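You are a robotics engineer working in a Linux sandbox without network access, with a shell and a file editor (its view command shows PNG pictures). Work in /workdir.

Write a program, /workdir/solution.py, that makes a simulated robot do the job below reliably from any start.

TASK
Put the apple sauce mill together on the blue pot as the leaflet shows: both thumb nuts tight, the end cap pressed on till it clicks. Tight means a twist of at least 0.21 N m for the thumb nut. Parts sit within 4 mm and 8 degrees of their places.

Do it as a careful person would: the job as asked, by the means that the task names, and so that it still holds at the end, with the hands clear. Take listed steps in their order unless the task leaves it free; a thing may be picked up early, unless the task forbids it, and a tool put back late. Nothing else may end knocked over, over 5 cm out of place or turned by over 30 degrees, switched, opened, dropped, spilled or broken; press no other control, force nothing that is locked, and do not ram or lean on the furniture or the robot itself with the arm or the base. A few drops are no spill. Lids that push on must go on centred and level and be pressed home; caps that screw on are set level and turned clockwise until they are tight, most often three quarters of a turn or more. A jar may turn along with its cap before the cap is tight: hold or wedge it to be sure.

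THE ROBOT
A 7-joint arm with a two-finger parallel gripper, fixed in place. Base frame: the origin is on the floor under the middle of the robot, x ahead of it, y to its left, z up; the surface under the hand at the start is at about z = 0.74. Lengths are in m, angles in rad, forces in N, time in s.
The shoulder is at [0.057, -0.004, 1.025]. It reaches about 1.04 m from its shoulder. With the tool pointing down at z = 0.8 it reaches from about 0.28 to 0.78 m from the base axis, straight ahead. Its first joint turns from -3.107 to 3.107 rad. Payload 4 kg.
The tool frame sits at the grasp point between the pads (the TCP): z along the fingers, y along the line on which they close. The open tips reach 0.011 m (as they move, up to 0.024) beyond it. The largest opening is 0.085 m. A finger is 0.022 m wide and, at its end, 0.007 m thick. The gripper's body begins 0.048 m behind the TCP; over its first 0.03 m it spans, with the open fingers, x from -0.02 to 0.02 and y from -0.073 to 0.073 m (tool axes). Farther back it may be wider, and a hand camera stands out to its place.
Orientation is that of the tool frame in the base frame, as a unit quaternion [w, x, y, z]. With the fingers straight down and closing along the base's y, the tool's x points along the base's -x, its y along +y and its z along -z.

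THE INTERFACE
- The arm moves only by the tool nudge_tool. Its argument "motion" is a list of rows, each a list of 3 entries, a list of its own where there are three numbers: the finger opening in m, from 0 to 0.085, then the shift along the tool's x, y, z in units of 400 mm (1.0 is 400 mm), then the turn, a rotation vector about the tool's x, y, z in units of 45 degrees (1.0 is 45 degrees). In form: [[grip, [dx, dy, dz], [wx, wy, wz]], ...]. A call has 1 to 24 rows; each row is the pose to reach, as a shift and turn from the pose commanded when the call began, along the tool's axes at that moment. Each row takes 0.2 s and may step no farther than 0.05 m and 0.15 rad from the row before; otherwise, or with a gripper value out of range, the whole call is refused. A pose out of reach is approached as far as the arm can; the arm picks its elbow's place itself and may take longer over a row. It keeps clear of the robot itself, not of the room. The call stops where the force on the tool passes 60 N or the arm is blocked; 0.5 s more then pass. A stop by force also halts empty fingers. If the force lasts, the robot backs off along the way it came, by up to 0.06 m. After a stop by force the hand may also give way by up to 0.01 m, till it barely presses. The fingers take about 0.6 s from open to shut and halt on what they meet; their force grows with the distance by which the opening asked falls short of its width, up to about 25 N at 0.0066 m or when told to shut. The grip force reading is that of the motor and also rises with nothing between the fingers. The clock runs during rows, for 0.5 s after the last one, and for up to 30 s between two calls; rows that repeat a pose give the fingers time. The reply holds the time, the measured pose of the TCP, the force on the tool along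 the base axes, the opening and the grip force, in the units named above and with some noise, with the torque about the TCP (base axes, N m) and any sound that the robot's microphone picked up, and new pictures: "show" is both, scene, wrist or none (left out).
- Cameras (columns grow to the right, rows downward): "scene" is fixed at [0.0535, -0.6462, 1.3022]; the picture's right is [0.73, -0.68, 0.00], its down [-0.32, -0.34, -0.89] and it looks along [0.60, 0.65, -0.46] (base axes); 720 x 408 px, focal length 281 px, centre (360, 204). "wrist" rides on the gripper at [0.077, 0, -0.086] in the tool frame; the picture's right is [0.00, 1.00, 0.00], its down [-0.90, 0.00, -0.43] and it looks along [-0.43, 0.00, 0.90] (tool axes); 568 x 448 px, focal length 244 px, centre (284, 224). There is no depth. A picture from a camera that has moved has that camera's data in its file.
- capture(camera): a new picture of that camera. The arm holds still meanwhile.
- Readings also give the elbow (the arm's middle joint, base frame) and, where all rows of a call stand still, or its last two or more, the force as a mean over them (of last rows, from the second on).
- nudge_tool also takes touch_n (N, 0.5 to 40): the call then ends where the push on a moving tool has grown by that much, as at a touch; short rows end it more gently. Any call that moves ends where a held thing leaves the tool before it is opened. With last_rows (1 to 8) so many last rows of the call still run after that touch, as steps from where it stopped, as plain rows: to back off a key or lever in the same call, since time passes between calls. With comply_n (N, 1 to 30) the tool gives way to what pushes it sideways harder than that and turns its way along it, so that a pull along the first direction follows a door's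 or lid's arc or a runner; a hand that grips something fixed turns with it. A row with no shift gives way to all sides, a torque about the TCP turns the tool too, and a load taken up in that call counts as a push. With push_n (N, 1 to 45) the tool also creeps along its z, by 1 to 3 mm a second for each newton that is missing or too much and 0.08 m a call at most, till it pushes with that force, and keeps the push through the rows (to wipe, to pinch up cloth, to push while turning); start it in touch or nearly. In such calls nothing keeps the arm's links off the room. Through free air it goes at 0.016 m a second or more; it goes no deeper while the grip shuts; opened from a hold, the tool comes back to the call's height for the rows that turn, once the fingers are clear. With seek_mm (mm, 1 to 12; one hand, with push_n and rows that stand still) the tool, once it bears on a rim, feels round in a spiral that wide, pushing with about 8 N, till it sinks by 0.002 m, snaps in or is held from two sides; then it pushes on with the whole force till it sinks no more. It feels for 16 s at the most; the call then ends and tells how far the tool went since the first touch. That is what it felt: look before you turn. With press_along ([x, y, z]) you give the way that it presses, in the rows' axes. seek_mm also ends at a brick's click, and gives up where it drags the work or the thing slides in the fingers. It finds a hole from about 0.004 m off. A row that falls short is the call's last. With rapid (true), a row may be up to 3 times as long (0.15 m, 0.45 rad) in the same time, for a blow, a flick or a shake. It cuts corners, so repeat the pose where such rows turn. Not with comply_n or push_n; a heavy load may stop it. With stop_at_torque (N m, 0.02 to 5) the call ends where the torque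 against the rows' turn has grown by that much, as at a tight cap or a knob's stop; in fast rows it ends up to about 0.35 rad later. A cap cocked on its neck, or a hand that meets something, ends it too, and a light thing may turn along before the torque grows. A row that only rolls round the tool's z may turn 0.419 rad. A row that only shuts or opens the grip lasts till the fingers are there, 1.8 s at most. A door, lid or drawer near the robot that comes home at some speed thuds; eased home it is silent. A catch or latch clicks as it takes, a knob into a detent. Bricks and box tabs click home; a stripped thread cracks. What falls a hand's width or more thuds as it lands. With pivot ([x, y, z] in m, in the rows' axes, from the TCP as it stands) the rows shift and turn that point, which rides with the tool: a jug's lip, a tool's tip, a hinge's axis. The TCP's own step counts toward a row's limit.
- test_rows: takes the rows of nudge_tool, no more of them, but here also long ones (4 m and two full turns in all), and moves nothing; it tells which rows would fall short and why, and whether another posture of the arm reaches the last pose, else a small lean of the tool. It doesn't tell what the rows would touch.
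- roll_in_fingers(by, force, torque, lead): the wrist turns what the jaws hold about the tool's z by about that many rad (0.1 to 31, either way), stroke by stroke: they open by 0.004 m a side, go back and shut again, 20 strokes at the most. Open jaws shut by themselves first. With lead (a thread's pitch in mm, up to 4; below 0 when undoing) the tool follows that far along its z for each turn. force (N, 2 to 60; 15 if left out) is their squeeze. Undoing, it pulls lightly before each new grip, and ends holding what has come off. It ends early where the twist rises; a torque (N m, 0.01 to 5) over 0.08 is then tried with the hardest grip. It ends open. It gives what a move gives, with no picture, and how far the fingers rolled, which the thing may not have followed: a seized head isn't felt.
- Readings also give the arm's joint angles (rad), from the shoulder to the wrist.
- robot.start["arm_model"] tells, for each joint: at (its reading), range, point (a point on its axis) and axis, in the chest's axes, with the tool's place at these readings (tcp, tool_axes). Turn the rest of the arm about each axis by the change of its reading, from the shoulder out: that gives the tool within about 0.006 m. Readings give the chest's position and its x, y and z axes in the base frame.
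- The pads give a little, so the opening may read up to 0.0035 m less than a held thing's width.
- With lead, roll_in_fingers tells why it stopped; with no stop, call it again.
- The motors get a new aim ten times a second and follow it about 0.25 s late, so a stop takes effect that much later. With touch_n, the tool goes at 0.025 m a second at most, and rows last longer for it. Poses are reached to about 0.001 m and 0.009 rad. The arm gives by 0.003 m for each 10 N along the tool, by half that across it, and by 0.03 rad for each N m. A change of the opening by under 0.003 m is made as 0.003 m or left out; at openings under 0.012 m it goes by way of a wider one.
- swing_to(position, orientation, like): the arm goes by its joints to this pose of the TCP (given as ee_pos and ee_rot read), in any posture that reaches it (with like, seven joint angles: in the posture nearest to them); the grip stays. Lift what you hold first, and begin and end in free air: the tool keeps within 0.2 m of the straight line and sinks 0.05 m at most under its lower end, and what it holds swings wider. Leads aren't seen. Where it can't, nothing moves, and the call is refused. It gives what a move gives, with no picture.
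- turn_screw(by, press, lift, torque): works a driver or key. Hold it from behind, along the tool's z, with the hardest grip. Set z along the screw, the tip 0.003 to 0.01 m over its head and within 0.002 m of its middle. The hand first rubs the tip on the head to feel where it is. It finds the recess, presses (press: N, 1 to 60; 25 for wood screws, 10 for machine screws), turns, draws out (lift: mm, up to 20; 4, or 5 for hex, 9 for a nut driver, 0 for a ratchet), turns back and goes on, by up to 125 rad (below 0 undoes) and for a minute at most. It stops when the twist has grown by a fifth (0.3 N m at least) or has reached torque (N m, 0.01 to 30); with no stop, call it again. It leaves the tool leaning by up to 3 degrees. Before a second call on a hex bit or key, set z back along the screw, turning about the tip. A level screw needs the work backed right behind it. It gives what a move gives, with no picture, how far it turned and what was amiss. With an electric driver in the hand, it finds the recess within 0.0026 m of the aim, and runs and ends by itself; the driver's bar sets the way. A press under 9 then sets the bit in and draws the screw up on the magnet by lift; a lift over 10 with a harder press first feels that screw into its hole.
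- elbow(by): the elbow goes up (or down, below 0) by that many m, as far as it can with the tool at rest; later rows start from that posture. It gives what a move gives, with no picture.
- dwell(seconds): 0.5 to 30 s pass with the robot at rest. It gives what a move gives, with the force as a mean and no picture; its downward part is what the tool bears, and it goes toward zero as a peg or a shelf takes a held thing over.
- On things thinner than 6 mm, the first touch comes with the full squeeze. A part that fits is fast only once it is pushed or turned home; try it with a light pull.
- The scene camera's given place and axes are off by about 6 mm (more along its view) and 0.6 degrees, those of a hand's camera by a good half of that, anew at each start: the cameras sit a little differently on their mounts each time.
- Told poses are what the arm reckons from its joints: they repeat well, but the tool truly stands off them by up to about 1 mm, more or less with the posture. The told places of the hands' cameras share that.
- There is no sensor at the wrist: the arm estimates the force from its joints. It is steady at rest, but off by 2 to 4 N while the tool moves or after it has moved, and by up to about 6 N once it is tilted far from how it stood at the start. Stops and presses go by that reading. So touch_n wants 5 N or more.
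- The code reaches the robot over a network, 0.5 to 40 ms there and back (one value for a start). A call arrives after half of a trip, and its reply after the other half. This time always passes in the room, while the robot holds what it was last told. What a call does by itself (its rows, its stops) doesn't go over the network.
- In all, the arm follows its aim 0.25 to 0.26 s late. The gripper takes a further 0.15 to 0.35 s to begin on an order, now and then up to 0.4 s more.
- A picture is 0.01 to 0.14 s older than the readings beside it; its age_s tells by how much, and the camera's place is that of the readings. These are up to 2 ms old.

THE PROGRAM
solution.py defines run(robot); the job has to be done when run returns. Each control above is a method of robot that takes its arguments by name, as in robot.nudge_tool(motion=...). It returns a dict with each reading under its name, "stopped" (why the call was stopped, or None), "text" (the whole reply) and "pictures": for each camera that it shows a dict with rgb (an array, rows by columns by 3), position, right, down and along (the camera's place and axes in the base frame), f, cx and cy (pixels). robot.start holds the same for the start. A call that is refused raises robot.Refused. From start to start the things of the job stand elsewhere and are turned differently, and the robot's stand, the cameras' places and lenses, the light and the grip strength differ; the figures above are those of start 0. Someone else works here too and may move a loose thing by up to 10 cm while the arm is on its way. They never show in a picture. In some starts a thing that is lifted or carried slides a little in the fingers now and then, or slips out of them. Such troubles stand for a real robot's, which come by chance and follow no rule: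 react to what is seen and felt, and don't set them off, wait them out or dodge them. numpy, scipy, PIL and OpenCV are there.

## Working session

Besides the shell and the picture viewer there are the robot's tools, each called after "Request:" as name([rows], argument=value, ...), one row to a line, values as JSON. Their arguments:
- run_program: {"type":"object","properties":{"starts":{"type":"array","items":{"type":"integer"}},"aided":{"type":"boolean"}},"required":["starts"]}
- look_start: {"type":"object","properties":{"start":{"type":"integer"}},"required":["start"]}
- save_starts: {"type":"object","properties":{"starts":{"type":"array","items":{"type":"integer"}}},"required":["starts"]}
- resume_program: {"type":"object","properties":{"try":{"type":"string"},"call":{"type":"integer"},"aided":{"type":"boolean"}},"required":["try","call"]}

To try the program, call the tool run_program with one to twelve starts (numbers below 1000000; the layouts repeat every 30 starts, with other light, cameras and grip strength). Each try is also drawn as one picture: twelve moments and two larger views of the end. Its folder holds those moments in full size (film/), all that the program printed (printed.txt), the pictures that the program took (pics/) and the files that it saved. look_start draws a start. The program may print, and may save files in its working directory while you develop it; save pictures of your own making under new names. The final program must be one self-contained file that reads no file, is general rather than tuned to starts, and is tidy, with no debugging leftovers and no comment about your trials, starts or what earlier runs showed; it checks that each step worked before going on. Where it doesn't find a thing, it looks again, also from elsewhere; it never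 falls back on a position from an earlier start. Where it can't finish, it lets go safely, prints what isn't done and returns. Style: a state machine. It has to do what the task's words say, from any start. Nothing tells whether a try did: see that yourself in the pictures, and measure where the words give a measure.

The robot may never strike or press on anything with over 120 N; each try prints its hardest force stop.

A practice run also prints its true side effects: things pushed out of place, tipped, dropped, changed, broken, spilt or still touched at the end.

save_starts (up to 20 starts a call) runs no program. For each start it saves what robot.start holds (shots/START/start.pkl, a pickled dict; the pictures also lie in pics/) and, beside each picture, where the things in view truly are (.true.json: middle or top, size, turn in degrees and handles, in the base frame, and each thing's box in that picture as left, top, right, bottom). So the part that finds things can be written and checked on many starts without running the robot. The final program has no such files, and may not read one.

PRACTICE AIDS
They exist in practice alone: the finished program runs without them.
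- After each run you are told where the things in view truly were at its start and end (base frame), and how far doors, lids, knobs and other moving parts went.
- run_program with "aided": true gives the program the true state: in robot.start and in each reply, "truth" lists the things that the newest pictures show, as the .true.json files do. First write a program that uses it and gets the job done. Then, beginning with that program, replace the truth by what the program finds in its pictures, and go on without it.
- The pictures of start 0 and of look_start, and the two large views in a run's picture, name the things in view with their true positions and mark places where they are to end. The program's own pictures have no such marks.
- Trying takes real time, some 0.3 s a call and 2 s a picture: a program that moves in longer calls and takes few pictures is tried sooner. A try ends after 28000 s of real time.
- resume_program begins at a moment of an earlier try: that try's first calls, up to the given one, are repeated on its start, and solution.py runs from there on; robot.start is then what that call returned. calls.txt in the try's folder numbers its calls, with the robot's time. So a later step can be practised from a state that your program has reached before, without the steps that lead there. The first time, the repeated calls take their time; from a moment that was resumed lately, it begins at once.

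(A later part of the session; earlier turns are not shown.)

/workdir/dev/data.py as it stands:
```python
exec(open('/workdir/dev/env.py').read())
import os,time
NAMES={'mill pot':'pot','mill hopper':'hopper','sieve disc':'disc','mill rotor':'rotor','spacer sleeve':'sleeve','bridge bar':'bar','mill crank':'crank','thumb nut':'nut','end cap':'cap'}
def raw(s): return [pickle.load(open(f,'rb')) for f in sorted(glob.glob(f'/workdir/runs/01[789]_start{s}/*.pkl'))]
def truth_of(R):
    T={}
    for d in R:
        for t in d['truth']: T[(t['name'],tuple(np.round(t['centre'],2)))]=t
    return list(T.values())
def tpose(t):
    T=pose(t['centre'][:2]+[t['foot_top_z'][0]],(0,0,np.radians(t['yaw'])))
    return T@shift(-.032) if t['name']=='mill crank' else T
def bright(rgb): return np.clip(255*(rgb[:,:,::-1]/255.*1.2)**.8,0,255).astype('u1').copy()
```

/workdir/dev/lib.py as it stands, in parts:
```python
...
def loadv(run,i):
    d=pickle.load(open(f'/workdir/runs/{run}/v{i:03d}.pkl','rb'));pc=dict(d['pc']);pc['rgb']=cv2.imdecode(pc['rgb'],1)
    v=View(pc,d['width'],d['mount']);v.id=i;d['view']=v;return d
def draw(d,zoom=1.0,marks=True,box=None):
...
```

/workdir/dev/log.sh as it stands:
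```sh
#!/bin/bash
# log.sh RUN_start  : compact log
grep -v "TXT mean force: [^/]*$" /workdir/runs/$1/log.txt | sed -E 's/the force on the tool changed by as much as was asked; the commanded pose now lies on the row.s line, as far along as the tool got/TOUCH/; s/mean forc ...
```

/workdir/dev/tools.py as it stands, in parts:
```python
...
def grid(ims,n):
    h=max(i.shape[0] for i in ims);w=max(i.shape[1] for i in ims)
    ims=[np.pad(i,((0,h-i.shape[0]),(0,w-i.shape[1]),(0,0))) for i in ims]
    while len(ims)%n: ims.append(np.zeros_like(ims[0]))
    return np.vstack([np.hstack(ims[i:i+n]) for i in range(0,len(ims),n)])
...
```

Request:
run_program(starts=[76,77,78,79,80,81,82,83,84,85])

```text
start 76: the program ran to its end; ended at 913 s after 289 calls; force stops 0; side effects: none; picture: runs/037_start76/film.png
truly, at the start (base frame, m): mill pot middle [0.734, 0.091, 0.813], turned -96.0 degrees; mill hopper middle [0.635, 0.401, 0.773], turned 99.0 degrees; sieve disc middle [0.432, -0.026, 0.75], turned 69.0 degrees; mill rotor middle [0.563, -0.224, 0.787], turned -34.0 degrees; spacer sleeve middle [0.602, 0.103, 0.755], turned 23.0 degrees; bridge bar middle [0.532, 0.026, 0.745], turned -91.0 degrees; mill crank middle [0.429, -0.143, 0.761], turned -33.0 degrees; thumb nut middle [0.488, 0.233, 0.749], turned 61.0 degrees; thumb nut middle [0.485, 0.327, 0.749], turned 160.0 degrees; end cap middle [0.658, -0.324, 0.748], turned 50.0 degrees; rotor rest middle [0.606, -0.172, 0.756], turned -78.0 degrees
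truly, at the end (base frame, m): mill pot middle [0.706, 0.065, 0.813], turned -99.0 degrees; mill hopper middle [0.706, 0.064, 0.832], turned 81.0 degrees; sieve disc middle [0.706, 0.065, 0.812], turned 75.0 degrees; mill rotor middle [0.706, 0.064, 0.855], turned 80.0 degrees; spacer sleeve middle [0.706, 0.065, 0.849], turned -1.0 degrees; bridge bar middle [0.707, 0.065, 0.87], turned -99.0 degrees; mill crank middle [0.7, 0.031, 0.899], turned -101.0 degrees; thumb nut middle [0.689, -0.038, 0.884], turned 8.0 degrees; thumb nut middle [0.723, 0.168, 0.884], turned 103.0 degrees; end cap middle [0.706, 0.063, 0.901], turned 85.0 degrees; rotor rest middle [0.606, -0.172, 0.756], turned -78.0 degrees; apple sauce mill leaflet middle [0.944, 0.05, 0.873], turned -90.0 degrees; topping spoon middle [0.775, -0.34, 0.809], turned -90.0 degrees; topping spoon middle [0.775, -0.39, 0.809], turned -90.0 degrees; topping spoon middle [0.775, -0.44, 0.809], turned -90.0 degrees
the mill is together, both nuts are tight and the cap has clicked

start 77: the program ran to its end; ended at 961 s after 298 calls; force stops 0; side effects: none; picture: runs/037_start77/film.png
truly, at the start (base frame, m): mill pot middle [0.679, 0.19, 0.813], turned 83.0 degrees; mill hopper middle [0.784, 0.505, 0.773], turned -22.0 degrees; sieve disc middle [0.619, -0.081, 0.75], turned -110.0 degrees; mill rotor middle [0.512, -0.108, 0.787], turned 147.0 degrees; spacer sleeve middle [0.502, 0.522, 0.755], turned 87.0 degrees; bridge bar middle [0.472, 0.118, 0.745], turned 106.0 degrees; mill crank middle [0.805, 0.031, 0.761], turned -176.0 degrees; thumb nut middle [0.846, 0.334, 0.749], turned -64.0 degrees; thumb nut middle [0.534, 0.379, 0.749], turned 77.0 degrees;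 end cap middle [0.651, -0.22, 0.748], turned -115.0 degrees
truly, at the end (base frame, m): mill pot middle [0.663, 0.182, 0.813], turned 81.0 degrees; mill hopper middle [0.663, 0.182, 0.832], turned -99.0 degrees; sieve disc middle [0.663, 0.182, 0.812], turned -79.0 degrees; mill rotor middle [0.663, 0.181, 0.855], turned -99.0 degrees; spacer sleeve middle [0.663, 0.181, 0.849], turned 58.0 degrees; bridge bar middle [0.663, 0.181, 0.87], turned 81.0 degrees; mill crank middle [0.657, 0.147, 0.899], turned -99.0 degrees; thumb nut middle [0.647, 0.079, 0.884], turned -112.0 degrees; thumb nut middle [0.678, 0.285, 0.884], turned 33.0 degrees; end cap middle [0.663, 0.18, 0.901], turned -84.0 degrees; rotor rest middle [0.765, -0.055, 0.756], turned -90.0 degrees; topping spoon middle [0.825, -0.24, 0.809], turned -90.0 degrees; topping spoon middle [0.825, -0.29, 0.809], turned -90.0 degrees; topping spoon middle [0.825, -0.34, 0.809], turned -90.0 degrees; apple sauce mill leaflet middle [0.979, 0.047, 0.873], turned -87.0 degrees; spoon block middle [0.825, -0.345, 0.755], turned -90.0 degrees
the mill is together, both nuts are tight and the cap has clicked

start 78: the program ran to its end; ended at 1001 s after 353 calls; force stops 0; side effects: none; picture: runs/037_start78/film.png
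truly, at the start (base frame, m): mill pot middle [0.705, 0.166, 0.813], turned -168.0 degrees; mill hopper middle [0.752, 0.44, 0.773], turned 70.0 degrees; sieve disc middle [0.541, -0.188, 0.75], turned 97.0 degrees; mill rotor middle [0.525, -0.098, 0.787], turned -121.0 degrees; spacer sleeve middle [0.395, 0.439, 0.755], turned -2.0 degrees; bridge bar middle [0.455, 0.282, 0.745], turned 36.0 degrees; mill crank middle [0.663, -0.139, 0.761], turned -82.0 degrees; thumb nut middle [0.608, -0.034, 0.749], turned -35.0 degrees; thumb nut middle [0.479, 0.429, 0.749], turned 70.0 degrees; end cap middle [0.73, -0.124, 0.748], turned 68.0 degrees
truly, at the end (base frame, m): mill pot middle [0.623, 0.093, 0.813], turned -172.0 degrees; mill hopper middle [0.624, 0.093, 0.832], turned 8.0 degrees; sieve disc middle [0.623, 0.093, 0.812], turned 119.0 degrees; mill rotor middle [0.623, 0.093, 0.855], turned -172.0 degrees; spacer sleeve middle [0.624, 0.093, 0.849], turned -53.0 degrees; bridge bar middle [0.623, 0.093, 0.87], turned 8.0 degrees; mill crank middle [0.657, 0.099, 0.899], turned 8.0 degrees; thumb nut middle [0.726, 0.108, 0.884], turned -116.0 degrees; thumb nut middle [0.52, 0.078, 0.884], turned 8.0 degrees; end cap middle [0.624, 0.093, 0.901], turned 93.0 degrees; rotor rest middle [0.765, -0.055, 0.756], turned -90.0 degrees; topping spoon middle [0.825, -0.24, 0.809], turned -90.0 degrees; topping spoon middle [0.825, -0.29, 0.809], turned -90.0 degrees; topping spoon middle [0.825, -0.34, 0.809], turned -90.0 degrees; spoon block middle [0.825, -0.345, 0.755], turned -90.0 degrees; topping spoon middle [0.825, -0.39, 0.809], turned -90.0 degrees
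grasp: stopped in row 6: the held thing left the tool; the commanded pose is now the measured one
the mill is together, both nuts are tight and the cap has clicked

start 79: the program ran to its end; ended at 974 s after 325 calls; force stops 0; side effects: none; picture: runs/037_start79/film.png
truly, at the start (base frame, m): mill pot middle [0.768, 0.038, 0.813], turned -95.0 degrees; mill hopper middle [0.853, 0.43, 0.773], turned -65.0 degrees; sieve disc middle [0.621, -0.197, 0.75], turned -36.0 degrees; mill rotor middle [0.511, -0.252, 0.787], turned 131.0 degrees; spacer sleeve middle [0.736, 0.246, 0.755], turned 151.0 degrees; bridge bar middle [0.48, 0.137, 0.745], turned -80.0 degrees; mill crank middle [0.451, -0.083, 0.761], turned 107.0 degrees; thumb nut middle [0.606, -0.017, 0.749], turned -110.0 degrees; thumb nut middle [0.586, 0.259, 0.749], turned -143.0 degrees; end cap middle [0.661, -0.309, 0.748], turned 115.0 degrees; rotor rest middle [0.765, -0.155, 0.756], turned -90.0 degrees; topping spoon middle [0.825, -0.34, 0.809], turned -90.0 degrees; topping spoon middle [0.825, -0.39, 0.809], turned -90.0 degrees
truly, at the end (base frame, m): mill pot middle [0.721, 0.015, 0.813], turned -94.0 degrees; mill hopper middle [0.721, 0.014, 0.832], turned -94.0 degrees; sieve disc middle [0.721, 0.015, 0.812], turned -20.0 degrees; mill rotor middle [0.722, 0.015, 0.855], turned 86.0 degrees; spacer sleeve middle [0.722, 0.015, 0.849], turned 136.0 degrees; bridge bar middle [0.722, 0.015, 0.87], turned -94.0 degrees; mill crank middle [0.724, 0.05, 0.899], turned 87.0 degrees; thumb nut middle [0.728, 0.118, 0.884], turned -130.0 degrees; thumb nut middle [0.713, -0.089, 0.884], turned 167.0 degrees; end cap middle [0.722, 0.016, 0.901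], turned 146.0 degrees; rotor rest middle [0.765, -0.155, 0.756], turned -90.0 degrees; apple sauce mill leaflet middle [0.98, 0.012, 0.873], turned -89.0 degrees; topping spoon middle [0.825, -0.34, 0.809], turned -90.0 degrees; topping spoon middle [0.825, -0.39, 0.809], turned -90.0 degrees
approach: the sleeve is not where it was
the mill is together, both nuts are tight and the cap has clicked

start 80: the program ran to its end; ended at 856 s after 273 calls; force stops 0; side effects: none; picture: runs/037_start80/film.png
truly, at the start (base frame, m): mill pot middle [0.633, 0.062, 0.813], turned -95.0 degrees; mill hopper middle [0.637, 0.318, 0.773], turned 4.0 degrees; sieve disc middle [0.553, -0.146, 0.75], turned -87.0 degrees; mill rotor middle [0.443, -0.268, 0.787], turned 160.0 degrees; spacer sleeve middle [0.455, 0.382, 0.755], turned -21.0 degrees; bridge bar middle [0.397, -0.003, 0.745], turned -33.0 degrees; mill crank middle [0.618, -0.289, 0.761], turned 138.0 degrees; thumb nut middle [0.403, 0.426, 0.749], turned 21.0 degrees; thumb nut middle [0.429, 0.22, 0.749], turned 103.0 degrees; end cap middle [0.448, -0.126, 0.748], turned -124.0 degrees; rotor rest middle [0.665, -0.155, 0.756], turned -90.0 degrees; topping spoon middle [0.725, -0.34, 0.809], turned -90.0 degrees
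truly, at the end (base frame, m): mill pot middle [0.633, 0.062, 0.813], turned -95.0 degrees; mill hopper middle [0.634, 0.061, 0.832], turned -95.0 degrees; sieve disc middle [0.633, 0.062, 0.812], turned -67.0 degrees; mill rotor middle [0.633, 0.061, 0.855], turned -95.0 degrees; spacer sleeve middle [0.632, 0.062, 0.849], turned -61.0 degrees; bridge bar middle [0.633, 0.062, 0.87], turned -95.0 degrees; mill crank middle [0.63, 0.027, 0.899], turned -95.0 degrees; thumb nut middle [0.625, -0.042, 0.884], turned -58.0 degrees; thumb nut middle [0.642, 0.166, 0.884], turned 48.0 degrees; end cap middle [0.633, 0.061, 0.901], turned -105.0 degrees; rotor rest middle [0.665, -0.155, 0.756], turned -90.0 degrees; apple sauce mill leaflet middle [0.883, 0.074, 0.873], turned -92.0 degrees; topping spoon middle [0.725, -0.34, 0.809], turned -90.0 degrees; topping spoon middle [0.725, -0.39, 0.809], turned -90.0 degrees; topping spoon middle [0.725, -0.44, 0.809], turned -90.0 degrees
the mill is together, both nuts are tight and the cap has clicked

start 81: the program ran to its end; ended at 992 s after 343 calls; force stops 0; side effects: none; picture: runs/037_start81/film.png
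truly, at the start (base frame, m): mill pot middle [0.722, 0.164, 0.813], turned 9.0 degrees; mill hopper middle [0.687, 0.511, 0.773], turned -74.0 degrees; sieve disc middle [0.613, -0.008, 0.75], turned -94.0 degrees; mill rotor middle [0.848, -0.065, 0.787], turned -105.0 degrees; spacer sleeve middle [0.513, 0.545, 0.755], turned 4.0 degrees; bridge bar middle [0.704, 0.316, 0.745], turned 1.0 degrees; mill crank middle [0.478, -0.074, 0.761], turned 116.0 degrees; thumb nut middle [0.528, 0.315, 0.749], turned 43.0 degrees; thumb nut middle [0.535, 0.395, 0.749], turned -93.0 degrees; end cap middle [0.489, 0.073, 0.748], turned 124.0 degrees; caddy deck middle [0.665, -0.358, 0.754], turned -90.0 degrees; topping spoon middle [0.825, -0.19, 0.809], turned -90.0 degrees; topping spoon middle [0.825, -0.24, 0.809], turned -90.0 degrees; rotor rest middle [0.765, -0.005, 0.756], turned -90.0 degrees; topping spoon middle [0.825, -0.29, 0.809], turned -90.0 degrees; topping spoon middle [0.825, -0.34, 0.809], turned -90.0 degrees
truly, at the end (base frame, m): mill pot middle [0.624, 0.084, 0.813], turned 6.0 degrees; mill hopper middle [0.625, 0.084, 0.832], turned -174.0 degrees; sieve disc middle [0.625, 0.084, 0.812], turned -83.0 degrees; mill rotor middle [0.625, 0.084, 0.855], turned -175.0 degrees; spacer sleeve middle [0.625, 0.084, 0.849], turned -31.0 degrees; bridge bar middle [0.625, 0.084, 0.87], turned 6.0 degrees; mill crank middle [0.591, 0.081, 0.899], turned -175.0 degrees; thumb nut middle [0.521, 0.074, 0.884], turned -4.0 degrees; thumb nut middle [0.728, 0.095, 0.884], turned -153.0 degrees; end cap middle [0.624, 0.084, 0.901], turned 119.0 degrees; rotor rest middle [0.765, -0.005, 0.756], turned -90.0 degrees; topping spoon middle [0.825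, -0.19, 0.809], turned -90.0 degrees; topping spoon middle [0.825, -0.24, 0.809], turned -90.0 degrees; topping spoon middle [0.825, -0.29, 0.809], turned -90.0 degrees; spoon block middle [0.825, -0.295, 0.755], turned -90.0 degrees; topping spoon middle [0.825, -0.34, 0.809], turned -90.0 degrees
grasp: the fingers missed the disc
the mill is together, both nuts are tight and the cap has clicked

start 82: the program ran to its end; ended at 996 s after 328 calls; force stops 0; side effects: none; picture: runs/037_start82/film.png
truly, at the start (base frame, m): mill pot middle [0.74, 0.101, 0.813], turned -93.0 degrees; mill hopper middle [0.725, 0.375, 0.773], turned -90.0 degrees; sieve disc middle [0.626, -0.123, 0.75], turned -111.0 degrees; mill rotor middle [0.567, 0.084, 0.781], turned 110.0 degrees; spacer sleeve middle [0.496, 0.244, 0.755], turned -49.0 degrees; bridge bar middle [0.465, -0.04, 0.745], turned -120.0 degrees; mill crank middle [0.754, -0.211, 0.761], turned -131.0 degrees; thumb nut middle [0.565, 0.389, 0.749], turned -151.0 degrees; thumb nut middle [0.844, 0.261, 0.749], turned -43.0 degrees; end cap middle [0.558, -0.303, 0.748], turned -74.0 degrees
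truly, at the end (base frame, m): mill pot middle [0.705, 0.082, 0.813], turned -96.0 degrees; mill hopper middle [0.706, 0.081, 0.832], turned -96.0 degrees; sieve disc middle [0.705, 0.081, 0.812], turned -89.0 degrees; mill rotor middle [0.705, 0.081, 0.855], turned 84.0 degrees; bridge bar middle [0.705, 0.081, 0.87], turned -97.0 degrees; mill crank middle [0.701, 0.047, 0.899], turned -96.0 degrees; thumb nut middle [0.717, 0.185, 0.884], turned 157.0 degrees; thumb nut middle [0.694, -0.022, 0.884], turned -80.0 degrees; end cap middle [0.705, 0.08, 0.901], turned -36.0 degrees; rotor rest middle [0.765, -0.105, 0.756], turned -90.0 degrees; topping spoon middle [0.825, -0.29, 0.809], turned -90.0 degrees; topping spoon middle [0.825, -0.34, 0.809], turned -90.0 degrees; apple sauce mill leaflet middle [0.99, 0.1, 0.873], turned -89.0 degrees; topping spoon middle [0.825, -0.39, 0.809], turned -90.0 degrees; spoon block middle [0.825, -0.395, 0.755], turned -90.0 degrees
approach: the disc is not where it was
the mill is together, both nuts are tight and the cap has clicked

start 83: the program ran to its end; ended at 1213 s after 443 calls; force stops 0; side effects: none; picture: runs/037_start83/film.png
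truly, at the start (base frame, m): mill pot middle [0.716, 0.132, 0.813], turned -82.0 degrees; mill hopper middle [0.753, 0.42, 0.773], turned -85.0 degrees; sieve disc middle [0.531, 0.038, 0.75], turned -32.0 degrees; mill rotor middle [0.579, -0.121, 0.787], turned -154.0 degrees; spacer sleeve middle [0.601, 0.454, 0.755], turned -90.0 degrees; bridge bar middle [0.506, 0.295, 0.745], turned 102.0 degrees; mill crank middle [0.722, -0.177, 0.761], turned 29.0 degrees; thumb nut middle [0.529, 0.477, 0.749], turned -30.0 degrees; thumb nut middle [0.592, 0.374, 0.749], turned 11.0 degrees; end cap middle [0.419, -0.046, 0.748], turned -65.0 degrees
truly, at the end (base frame, m): mill pot middle [0.716, 0.132, 0.813], turned -83.0 degrees; mill hopper middle [0.716, 0.132, 0.832], turned -83.0 degrees; sieve disc middle [0.717, 0.132, 0.812], turned -22.0 degrees; mill rotor middle [0.717, 0.132, 0.855], turned -83.0 degrees; spacer sleeve middle [0.717, 0.132, 0.849], turned -124.0 degrees; bridge bar middle [0.716, 0.131, 0.87], turned 97.0 degrees; mill crank middle [0.712, 0.165, 0.899], turned 98.0 degrees; thumb nut middle [0.729, 0.029, 0.884], turned -95.0 degrees; thumb nut middle [0.703, 0.235, 0.884], turned -107.0 degrees; end cap middle [0.717, 0.132, 0.901], turned -136.0 degrees; rotor rest middle [0.765, -0.055, 0.756], turned -90.0 degrees; topping spoon middle [0.825, -0.24, 0.809], turned -90.0 degrees; topping spoon middle [0.825, -0.29, 0.809], turned -90.0 degrees; topping spoon middle [0.825, -0.34, 0.809], turned -90.0 degrees; spoon block middle [0.825, -0.345, 0.755], turned -90.0 degrees; topping spoon middle [0.825, -0.39, 0.809], turned -90.0 degrees
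carry: stopped in row 7: the held thing left the tool; the commanded pose is now the measured one
carry: stopped in row 4: the held thing left the tool; the commanded pose is now the measured one
carry: stopped in row 2: the held thing left the tool; the commanded pose is now the measured one
the mill is together, both nuts are tight and the cap has clicked

start 84: the program ran to its end; ended at 945 s after 303 calls; force stops 0; side effects: none; picture: runs/037_start84/film.png
truly, at the start (base frame, m): mill pot middle [0.644, 0.01, 0.813], turned -99.0 degrees; mill hopper middle [0.642, 0.337, 0.773], turned 78.0 degrees; sieve disc middle [0.495, -0.218, 0.75], turned -90.0 degrees; mill rotor middle [0.39, -0.216, 0.787], turned -38.0 degrees; spacer sleeve middle [0.323, 0.219, 0.755], turned -105.0 degrees; bridge bar middle [0.496, -0.012, 0.745], turned -102.0 degrees; mill crank middle [0.57, -0.366, 0.761], turned 32.0 degrees; thumb nut middle [0.446, 0.151, 0.749], turned 66.0 degrees; thumb nut middle [0.366, 0.099, 0.749], turned 9.0 degrees; end cap middle [0.385, -0.025, 0.748], turned 97.0 degrees
truly, at the end (base frame, m): mill pot middle [0.644, 0.01, 0.813], turned -99.0 degrees; mill hopper middle [0.643, 0.01, 0.832], turned 81.0 degrees; sieve disc middle [0.643, 0.008, 0.812], turned -74.0 degrees; mill rotor middle [0.643, 0.009, 0.855], turned 80.0 degrees; bridge bar middle [0.643, 0.009, 0.87], turned -99.0 degrees; mill crank middle [0.648, 0.043, 0.899], turned 81.0 degrees; thumb nut middle [0.627, -0.093, 0.884], turned 22.0 degrees; thumb nut middle [0.66, 0.112, 0.884], turned 10.0 degrees; end cap middle [0.643, 0.01, 0.901], turned 98.0 degrees; rotor rest middle [0.665, -0.205, 0.756], turned -90.0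 degrees; apple sauce mill leaflet middle [0.882, 0.083, 0.873], turned -90.0 degrees; topping spoon middle [0.725, -0.39, 0.809], turned -90.0 degrees; topping spoon middle [0.725, -0.44, 0.809], turned -90.0 degrees
approach: the disc is not where it was
the mill is together, both nuts are tight and the cap has clicked

start 85: the program ran to its end; ended at 1021 s after 365 calls; force stops 0; side effects: none; picture: runs/037_start85/film.png
truly, at the start (base frame, m): mill pot middle [0.652, 0.066, 0.813], turned -115.0 degrees; mill hopper middle [0.664, 0.395, 0.773], turned 91.0 degrees; sieve disc middle [0.521, -0.149, 0.75], turned -179.0 degrees; mill rotor middle [0.659, -0.166, 0.801], turned -122.0 degrees; spacer sleeve middle [0.468, 0.267, 0.755], turned 104.0 degrees; bridge bar middle [0.402, 0.046, 0.745], turned 94.0 degrees; mill crank middle [0.466, -0.284, 0.761], turned -107.0 degrees; thumb nut middle [0.39, 0.374, 0.749], turned -8.0 degrees; thumb nut middle [0.485, 0.052, 0.749], turned -125.0 degrees; end cap middle [0.709, -0.264, 0.748], turned -115.0 degrees
truly, at the end (base frame, m): mill pot middle [0.652, 0.066, 0.813], turned -115.0 degrees; mill hopper middle [0.653, 0.066, 0.832], turned 65.0 degrees; sieve disc middle [0.652, 0.067, 0.812], turned -162.0 degrees; mill rotor middle [0.652, 0.066, 0.855], turned -115.0 degrees; spacer sleeve middle [0.653, 0.066, 0.849], turned 80.0 degrees; bridge bar middle [0.653, 0.066, 0.87], turned 65.0 degrees; mill crank middle [0.638, 0.035, 0.899], turned -115.0 degrees; thumb nut middle [0.608, -0.029, 0.884], turned -82.0 degrees; thumb nut middle [0.697, 0.16, 0.884], turned -149.0 degrees; end cap middle [0.652, 0.065, 0.901], turned -106.0 degrees; rotor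 rest middle [0.628, -0.169, 0.756], turned -95.0 degrees; apple sauce mill leaflet middle [0.894, 0.05, 0.873], turned -90.0 degrees; topping spoon middle [0.725, -0.34, 0.809], turned -90.0 degrees; topping spoon middle [0.725, -0.39, 0.809], turned -90.0 degrees; topping spoon middle [0.725, -0.44, 0.809], turned -90.0 degrees
carry: stopped in row 6: the held thing left the tool; the commanded pose is now the measured one
the mill is together, both nuts are tight and the cap has clicked
```

```bash
cd /workdir; for s in 76 77 78 79 80 81 82 83 84 85; do echo "== $s: $(grep -c 'lowered' runs/037_start$s/log.txt) lowerings, $(grep -c MEASURE_MILL runs/037_start$s/log.txt) measure, $(grep -c 'swing ended' runs/037_start$s/log.txt) odd swings, $(grep -c 'short by' runs/037_start$s/log.txt) short"; grep "seated sleeve" runs/037_start$s/log.txt | tail -1; done; dev/log.sh 037_start81 170 | grep -B12 -A3 "missed"; ls runs/037_start82/film
```

```text
== 76: 9 lowerings, 1 measure, 0 odd swings, 3 short
[ 291 #145]   seated sleeve v 42 [ 0.5  0.7 -0. ] rel [-0.9  0.7] share 0.49
== 77: 10 lowerings, 1 measure, 0 odd swings, 3 short
[ 293 #148]   seated sleeve v 41 [ 0.7 -0.3  0. ] rel [-0.2 -1. ] share 0.50
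== 78: 10 lowerings, 1 measure, 0 odd swings, 3 short
[ 315 #165]   seated sleeve v 47 [0.4 0.2 0. ] rel [-0.5  0.3] share 0.45
== 79: 10 lowerings, 1 measure, 0 odd swings, 3 short
[ 341 #177]   seated sleeve v 51 [ 0.6 -0.2 -0. ] rel [-0.1  0.9] share 0.55
== 80: 9 lowerings, 0 measure, 0 odd swings, 2 short
[ 234 #124]   seated sleeve v 36 [-0.8  0.1  0. ] rel [-0.7  1.3] share 0.40
== 81: 10 lowerings, 1 measure, 0 odd swings, 2 short
[ 365 #199]   seated sleeve v 57 [0.1 0.5 0. ] rel [-0.1 -0.4] share 0.43
== 82: 9 lowerings, 1 measure, 0 odd swings, 3 short
[ 349 #183]   seated sleeve v 53 [0.2 0.  0. ] rel [ 0.3 -0.2] share 0.46
== 83: 11 lowerings, 0 measure, 0 odd swings, 1 short
[ 300 #157]   seated sleeve v 47 [0.2 0.4 0. ] rel [-0.3 -1.1] share 0.53
== 84: 9 lowerings, 0 measure, 0 odd swings, 1 short
[ 288 #157]   seated sleeve v 47 [-0.  -0.2  0. ] rel [ 2.1 -1.2] share 0.47
== 85: 11 lowerings, 0 measure, 0 odd swings, 1 short
[ 221 #121]   seated sleeve v 36 [ 0.3  0.3 -0. ] rel [ 0.7 -0.1] share 0.44
[193 #91] held v 26 [0.4 -0.4 2.5 1.4 0.4 0.9] share 0.62 w4.1
[193 #91] mill v 26 [-0.3 0.2 0. ] share 0.62
[196 #93] held v 27 [0.4 -1.2 1.4 1.4 0.5 0.9] share 0.64 w4.1
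[196 #93] mill v 27 [0.1 -0.4 -0. ] share 0.52
[200 #95] TXT stopped in row 9: TOUCH | z857.6 F [-0.6 1.2 -2.6] w4.1
[200 #95] lowered [0.2 -1. -0.8] stop
[202 #98] seated hopper v 28 [0.4 0.2 -0.5] rel [-0.4 -0.1] share 0.56
[202 #98] >>> the hopper is in place
[202 #98] MOVE fit disc pitch 0 cost 0.1 lean 0>0 from [647.9 -120.1 740. ] to [623.2 83.3 802. ]
[202 #98] APPROACH disc
[209 #102] conf disc v 29 [-0.4 -0.1 0. 0. 0. 0. ] sure 0.53
[211 #104] conf disc v 30 [0.3 -0.1 0. 0. 0. 0. ] sure 0.51
[216 #106] >>> grasp: the fingers missed the disc
[216 #106] RECOVER 
[219 #108] SURVEY 
[243 #127] search hopper 0.59 [624.4 83.9 798. ] lean 1 yaw -174
00_0s.png
01_27s.png
02_50s.png
03_107s.png
04_142s.png
05_190s.png
06_246s.png
07_312s.png
08_387s.png
09_604s.png
10_815s.png
11_996s.png
```

View /workdir/runs/037_start82/film.png

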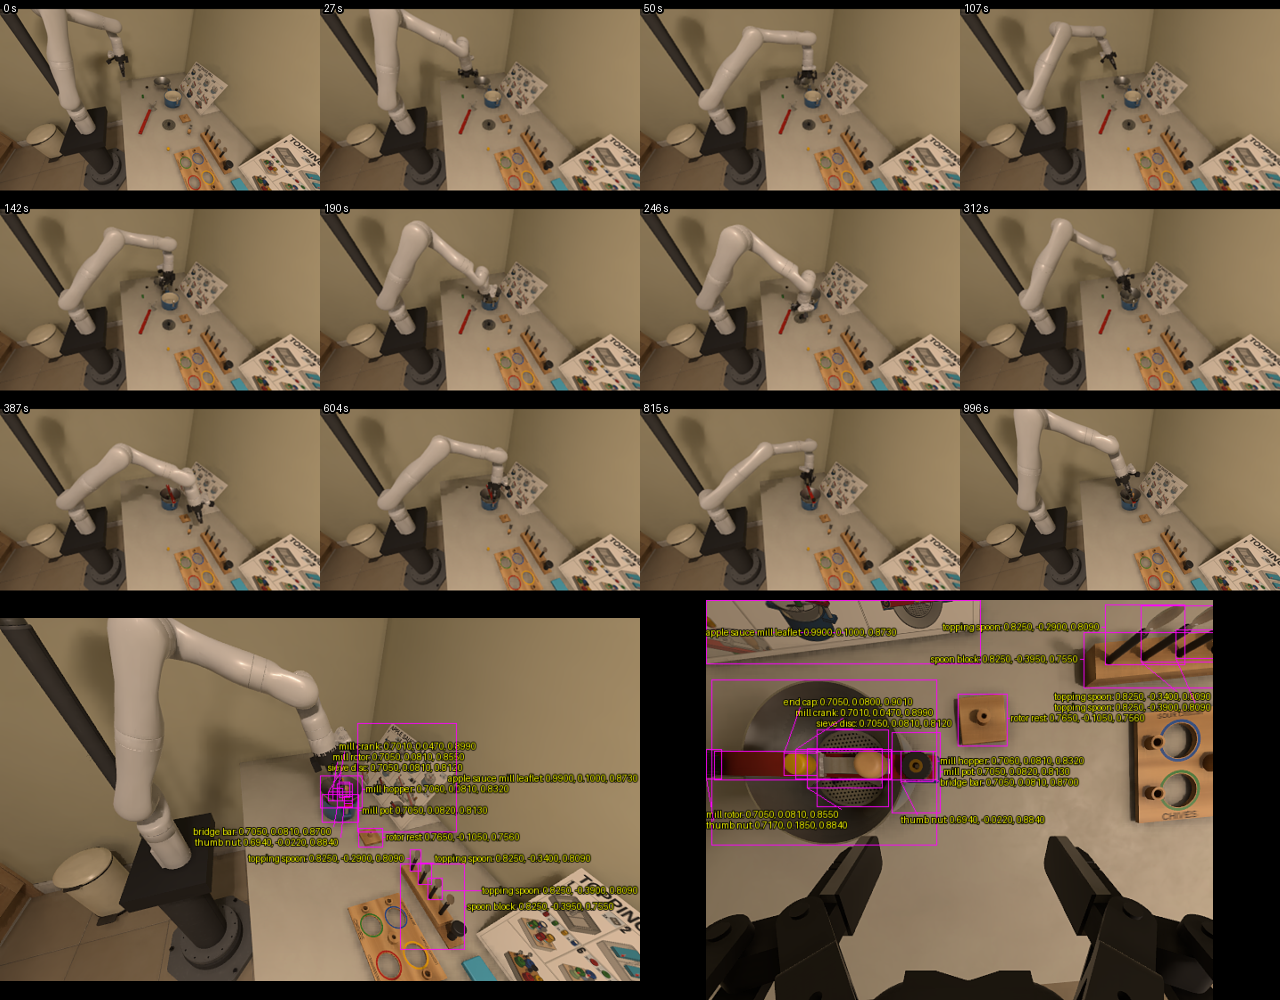

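```bash
cd /workdir; export OMP_NUM_THREADS=1; cat > dev/e1.py <<'E'
exec(open('/workdir/dev/lib.py').read())
import glob
ims=[]
for run in sys.argv[1:]:
    ids=[int(f[-7:-4]) for f in sorted(glob.glob(f'/workdir/runs/{run}/v*.pkl'))][-3:]
    ims+=[draw(loadv(run,i),.9,False) for i in ids]
cv2.imwrite('/workdir/pics/a.png',grid(ims,3))
E
python dev/e1.py 037_start82 037_start84; dev/log.sh 037_start81 170 | grep -A14 "missed" | tail -10;  dev/log.sh 037_start81 170 | grep "MOVE fit disc"; grep -h "short by" runs/037_*/log.txt | cut -c1-70 | head -24
```

```text
[243 #127] mill v 36 [-0.9 -0.7 0.3] share 0.54
[243 #127] conf bar v 36 [0.5 -0.1 0. 0. 0. -0. ] sure 0.66
[243 #127] conf sleeve v 36 [0. 0.3 0. 0. 0. 0. ] sure 0.53
[243 #127] conf cap v 36 [-0.3 0.1 0. 0. 0. 0. ] sure 0.47
[243 #127] conf nut v 36 [-0.2 -0.1 0. 0. 0. 0. ] sure 0.68
[243 #127] conf nut v 36 [-0.3 0.3 0. 0. 0. 0. ] sure 0.66
[243 #127] conf crank v 36 [-0.1 -0.2 0. 0. 0. -0. ] sure 0.50
[243 #127] conf rotor v 36 [-0.1 -0. 0. 0.2 0.1 0.5] sure 0.48
[243 #127] conf disc v 36 [1. -0.5 0. 0. 0. 0. ] sure 0.00
[243 #127] search disc 0.70 [597.8 -153.5 740. ] lean 0 yaw 0
[202 #98] MOVE fit disc pitch 0 cost 0.1 lean 0>0 from [647.9 -120.1 740. ] to [623.2 83.3 802. ]
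[270 #136] MOVE fit disc pitch 0 cost 0.2 lean 0>0 from [599. -153.1 740. ] to [623.4 83.2 802. ]
[ 123 #46]   short by [-1.7 -2.2  0.8]
[ 126 #48]   short by [ 1.5  3.9 -0.7]
[ 883 #280]   short by [ 1.6 -0.  37. ]
[ 120 #47]   short by [-2.2 -0.6 -0.4]
[ 124 #49]   short by [ 2.3  2.2 -0.2]
[ 932 #289]   short by [-0.1  0.7 34. ]
[ 126 #48]   short by [ 0.1 -3.   1.4]
[ 130 #50]   short by [ 1.1  3.4 -1.9]
[ 976 #341]   short by [ 0.5  0.4 30.2]
[ 113 #45]   short by [-1.5 -1.6  0.5]
[ 116 #47]   short by [ 1.6  1.  -0.8]
[ 944 #316]   short by [ 0.7  0.5 39. ]
[ 115 #46]   short by [0.4 1.5 1.6]
[ 830 #261]   short by [ 0.7 -0.2 33.4]
[ 134 #64]   short by [ 0.7  2.  -1.8]
[ 967 #331]   short by [ 1.5 -0.3 31.6]
[ 127 #48]   short by [-0.7 -1.5  1.2]
[ 131 #50]   short by [ 1.2  1.2 -1.8]
[ 966 #319]   short by [ 1.3 -0.1 34.7]
[1183 #434]   short by [-0.5  0.  39. ]
[ 920 #291]   short by [ 0.7 -0.2 30.4]
[ 992 #356]   short by [ 0.5 -0.6 32.6]
```

View /workdir/pics/a.png

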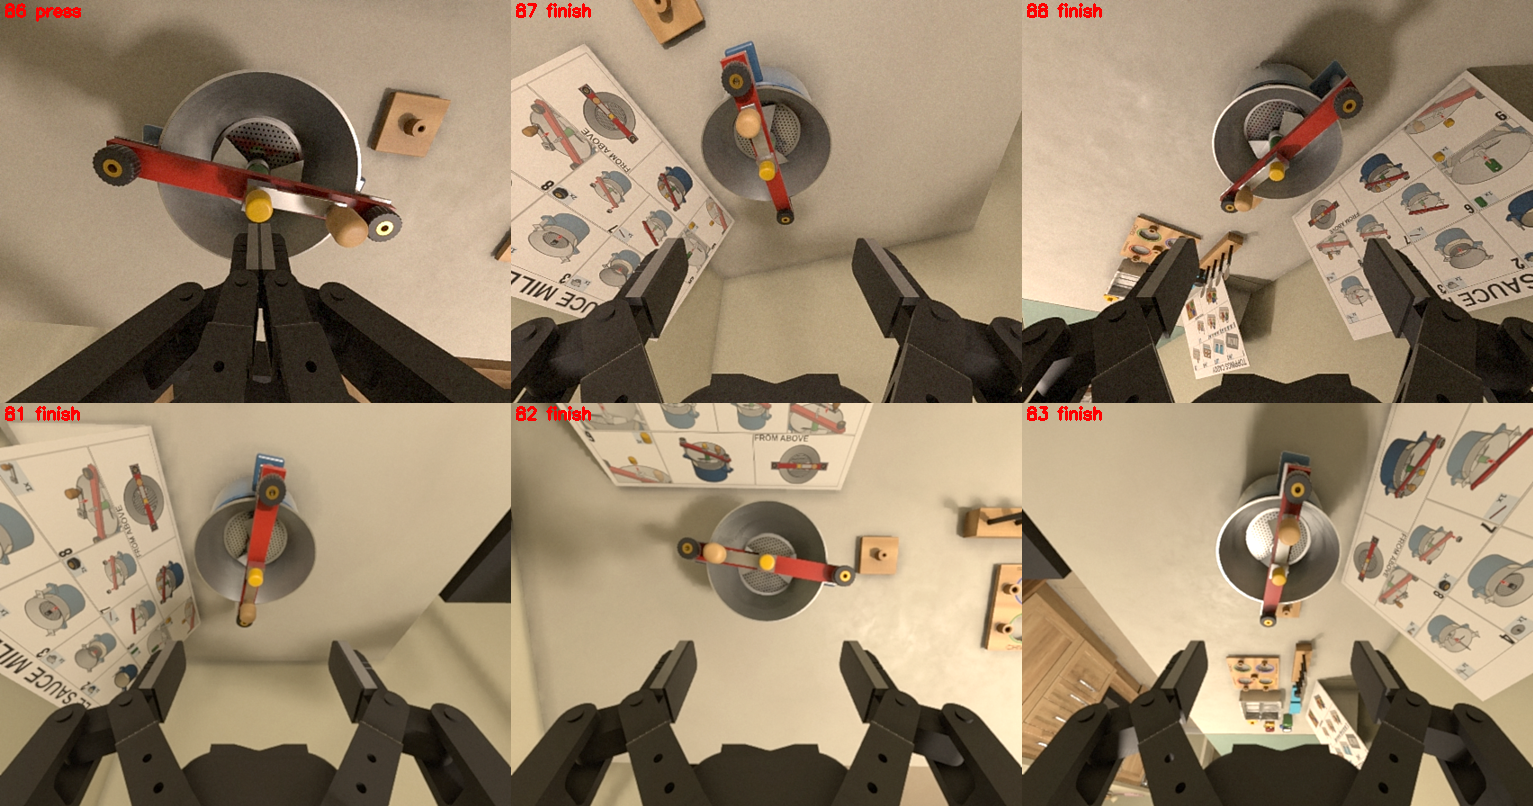

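```bash
cd /workdir; cp -r src dev/old/src_037; rm -rf runs/037_*/pics runs/032_*/pics runs/028_*/pics runs/027_*/pics; du -sh runs
```

```text
4.8G	runs
```

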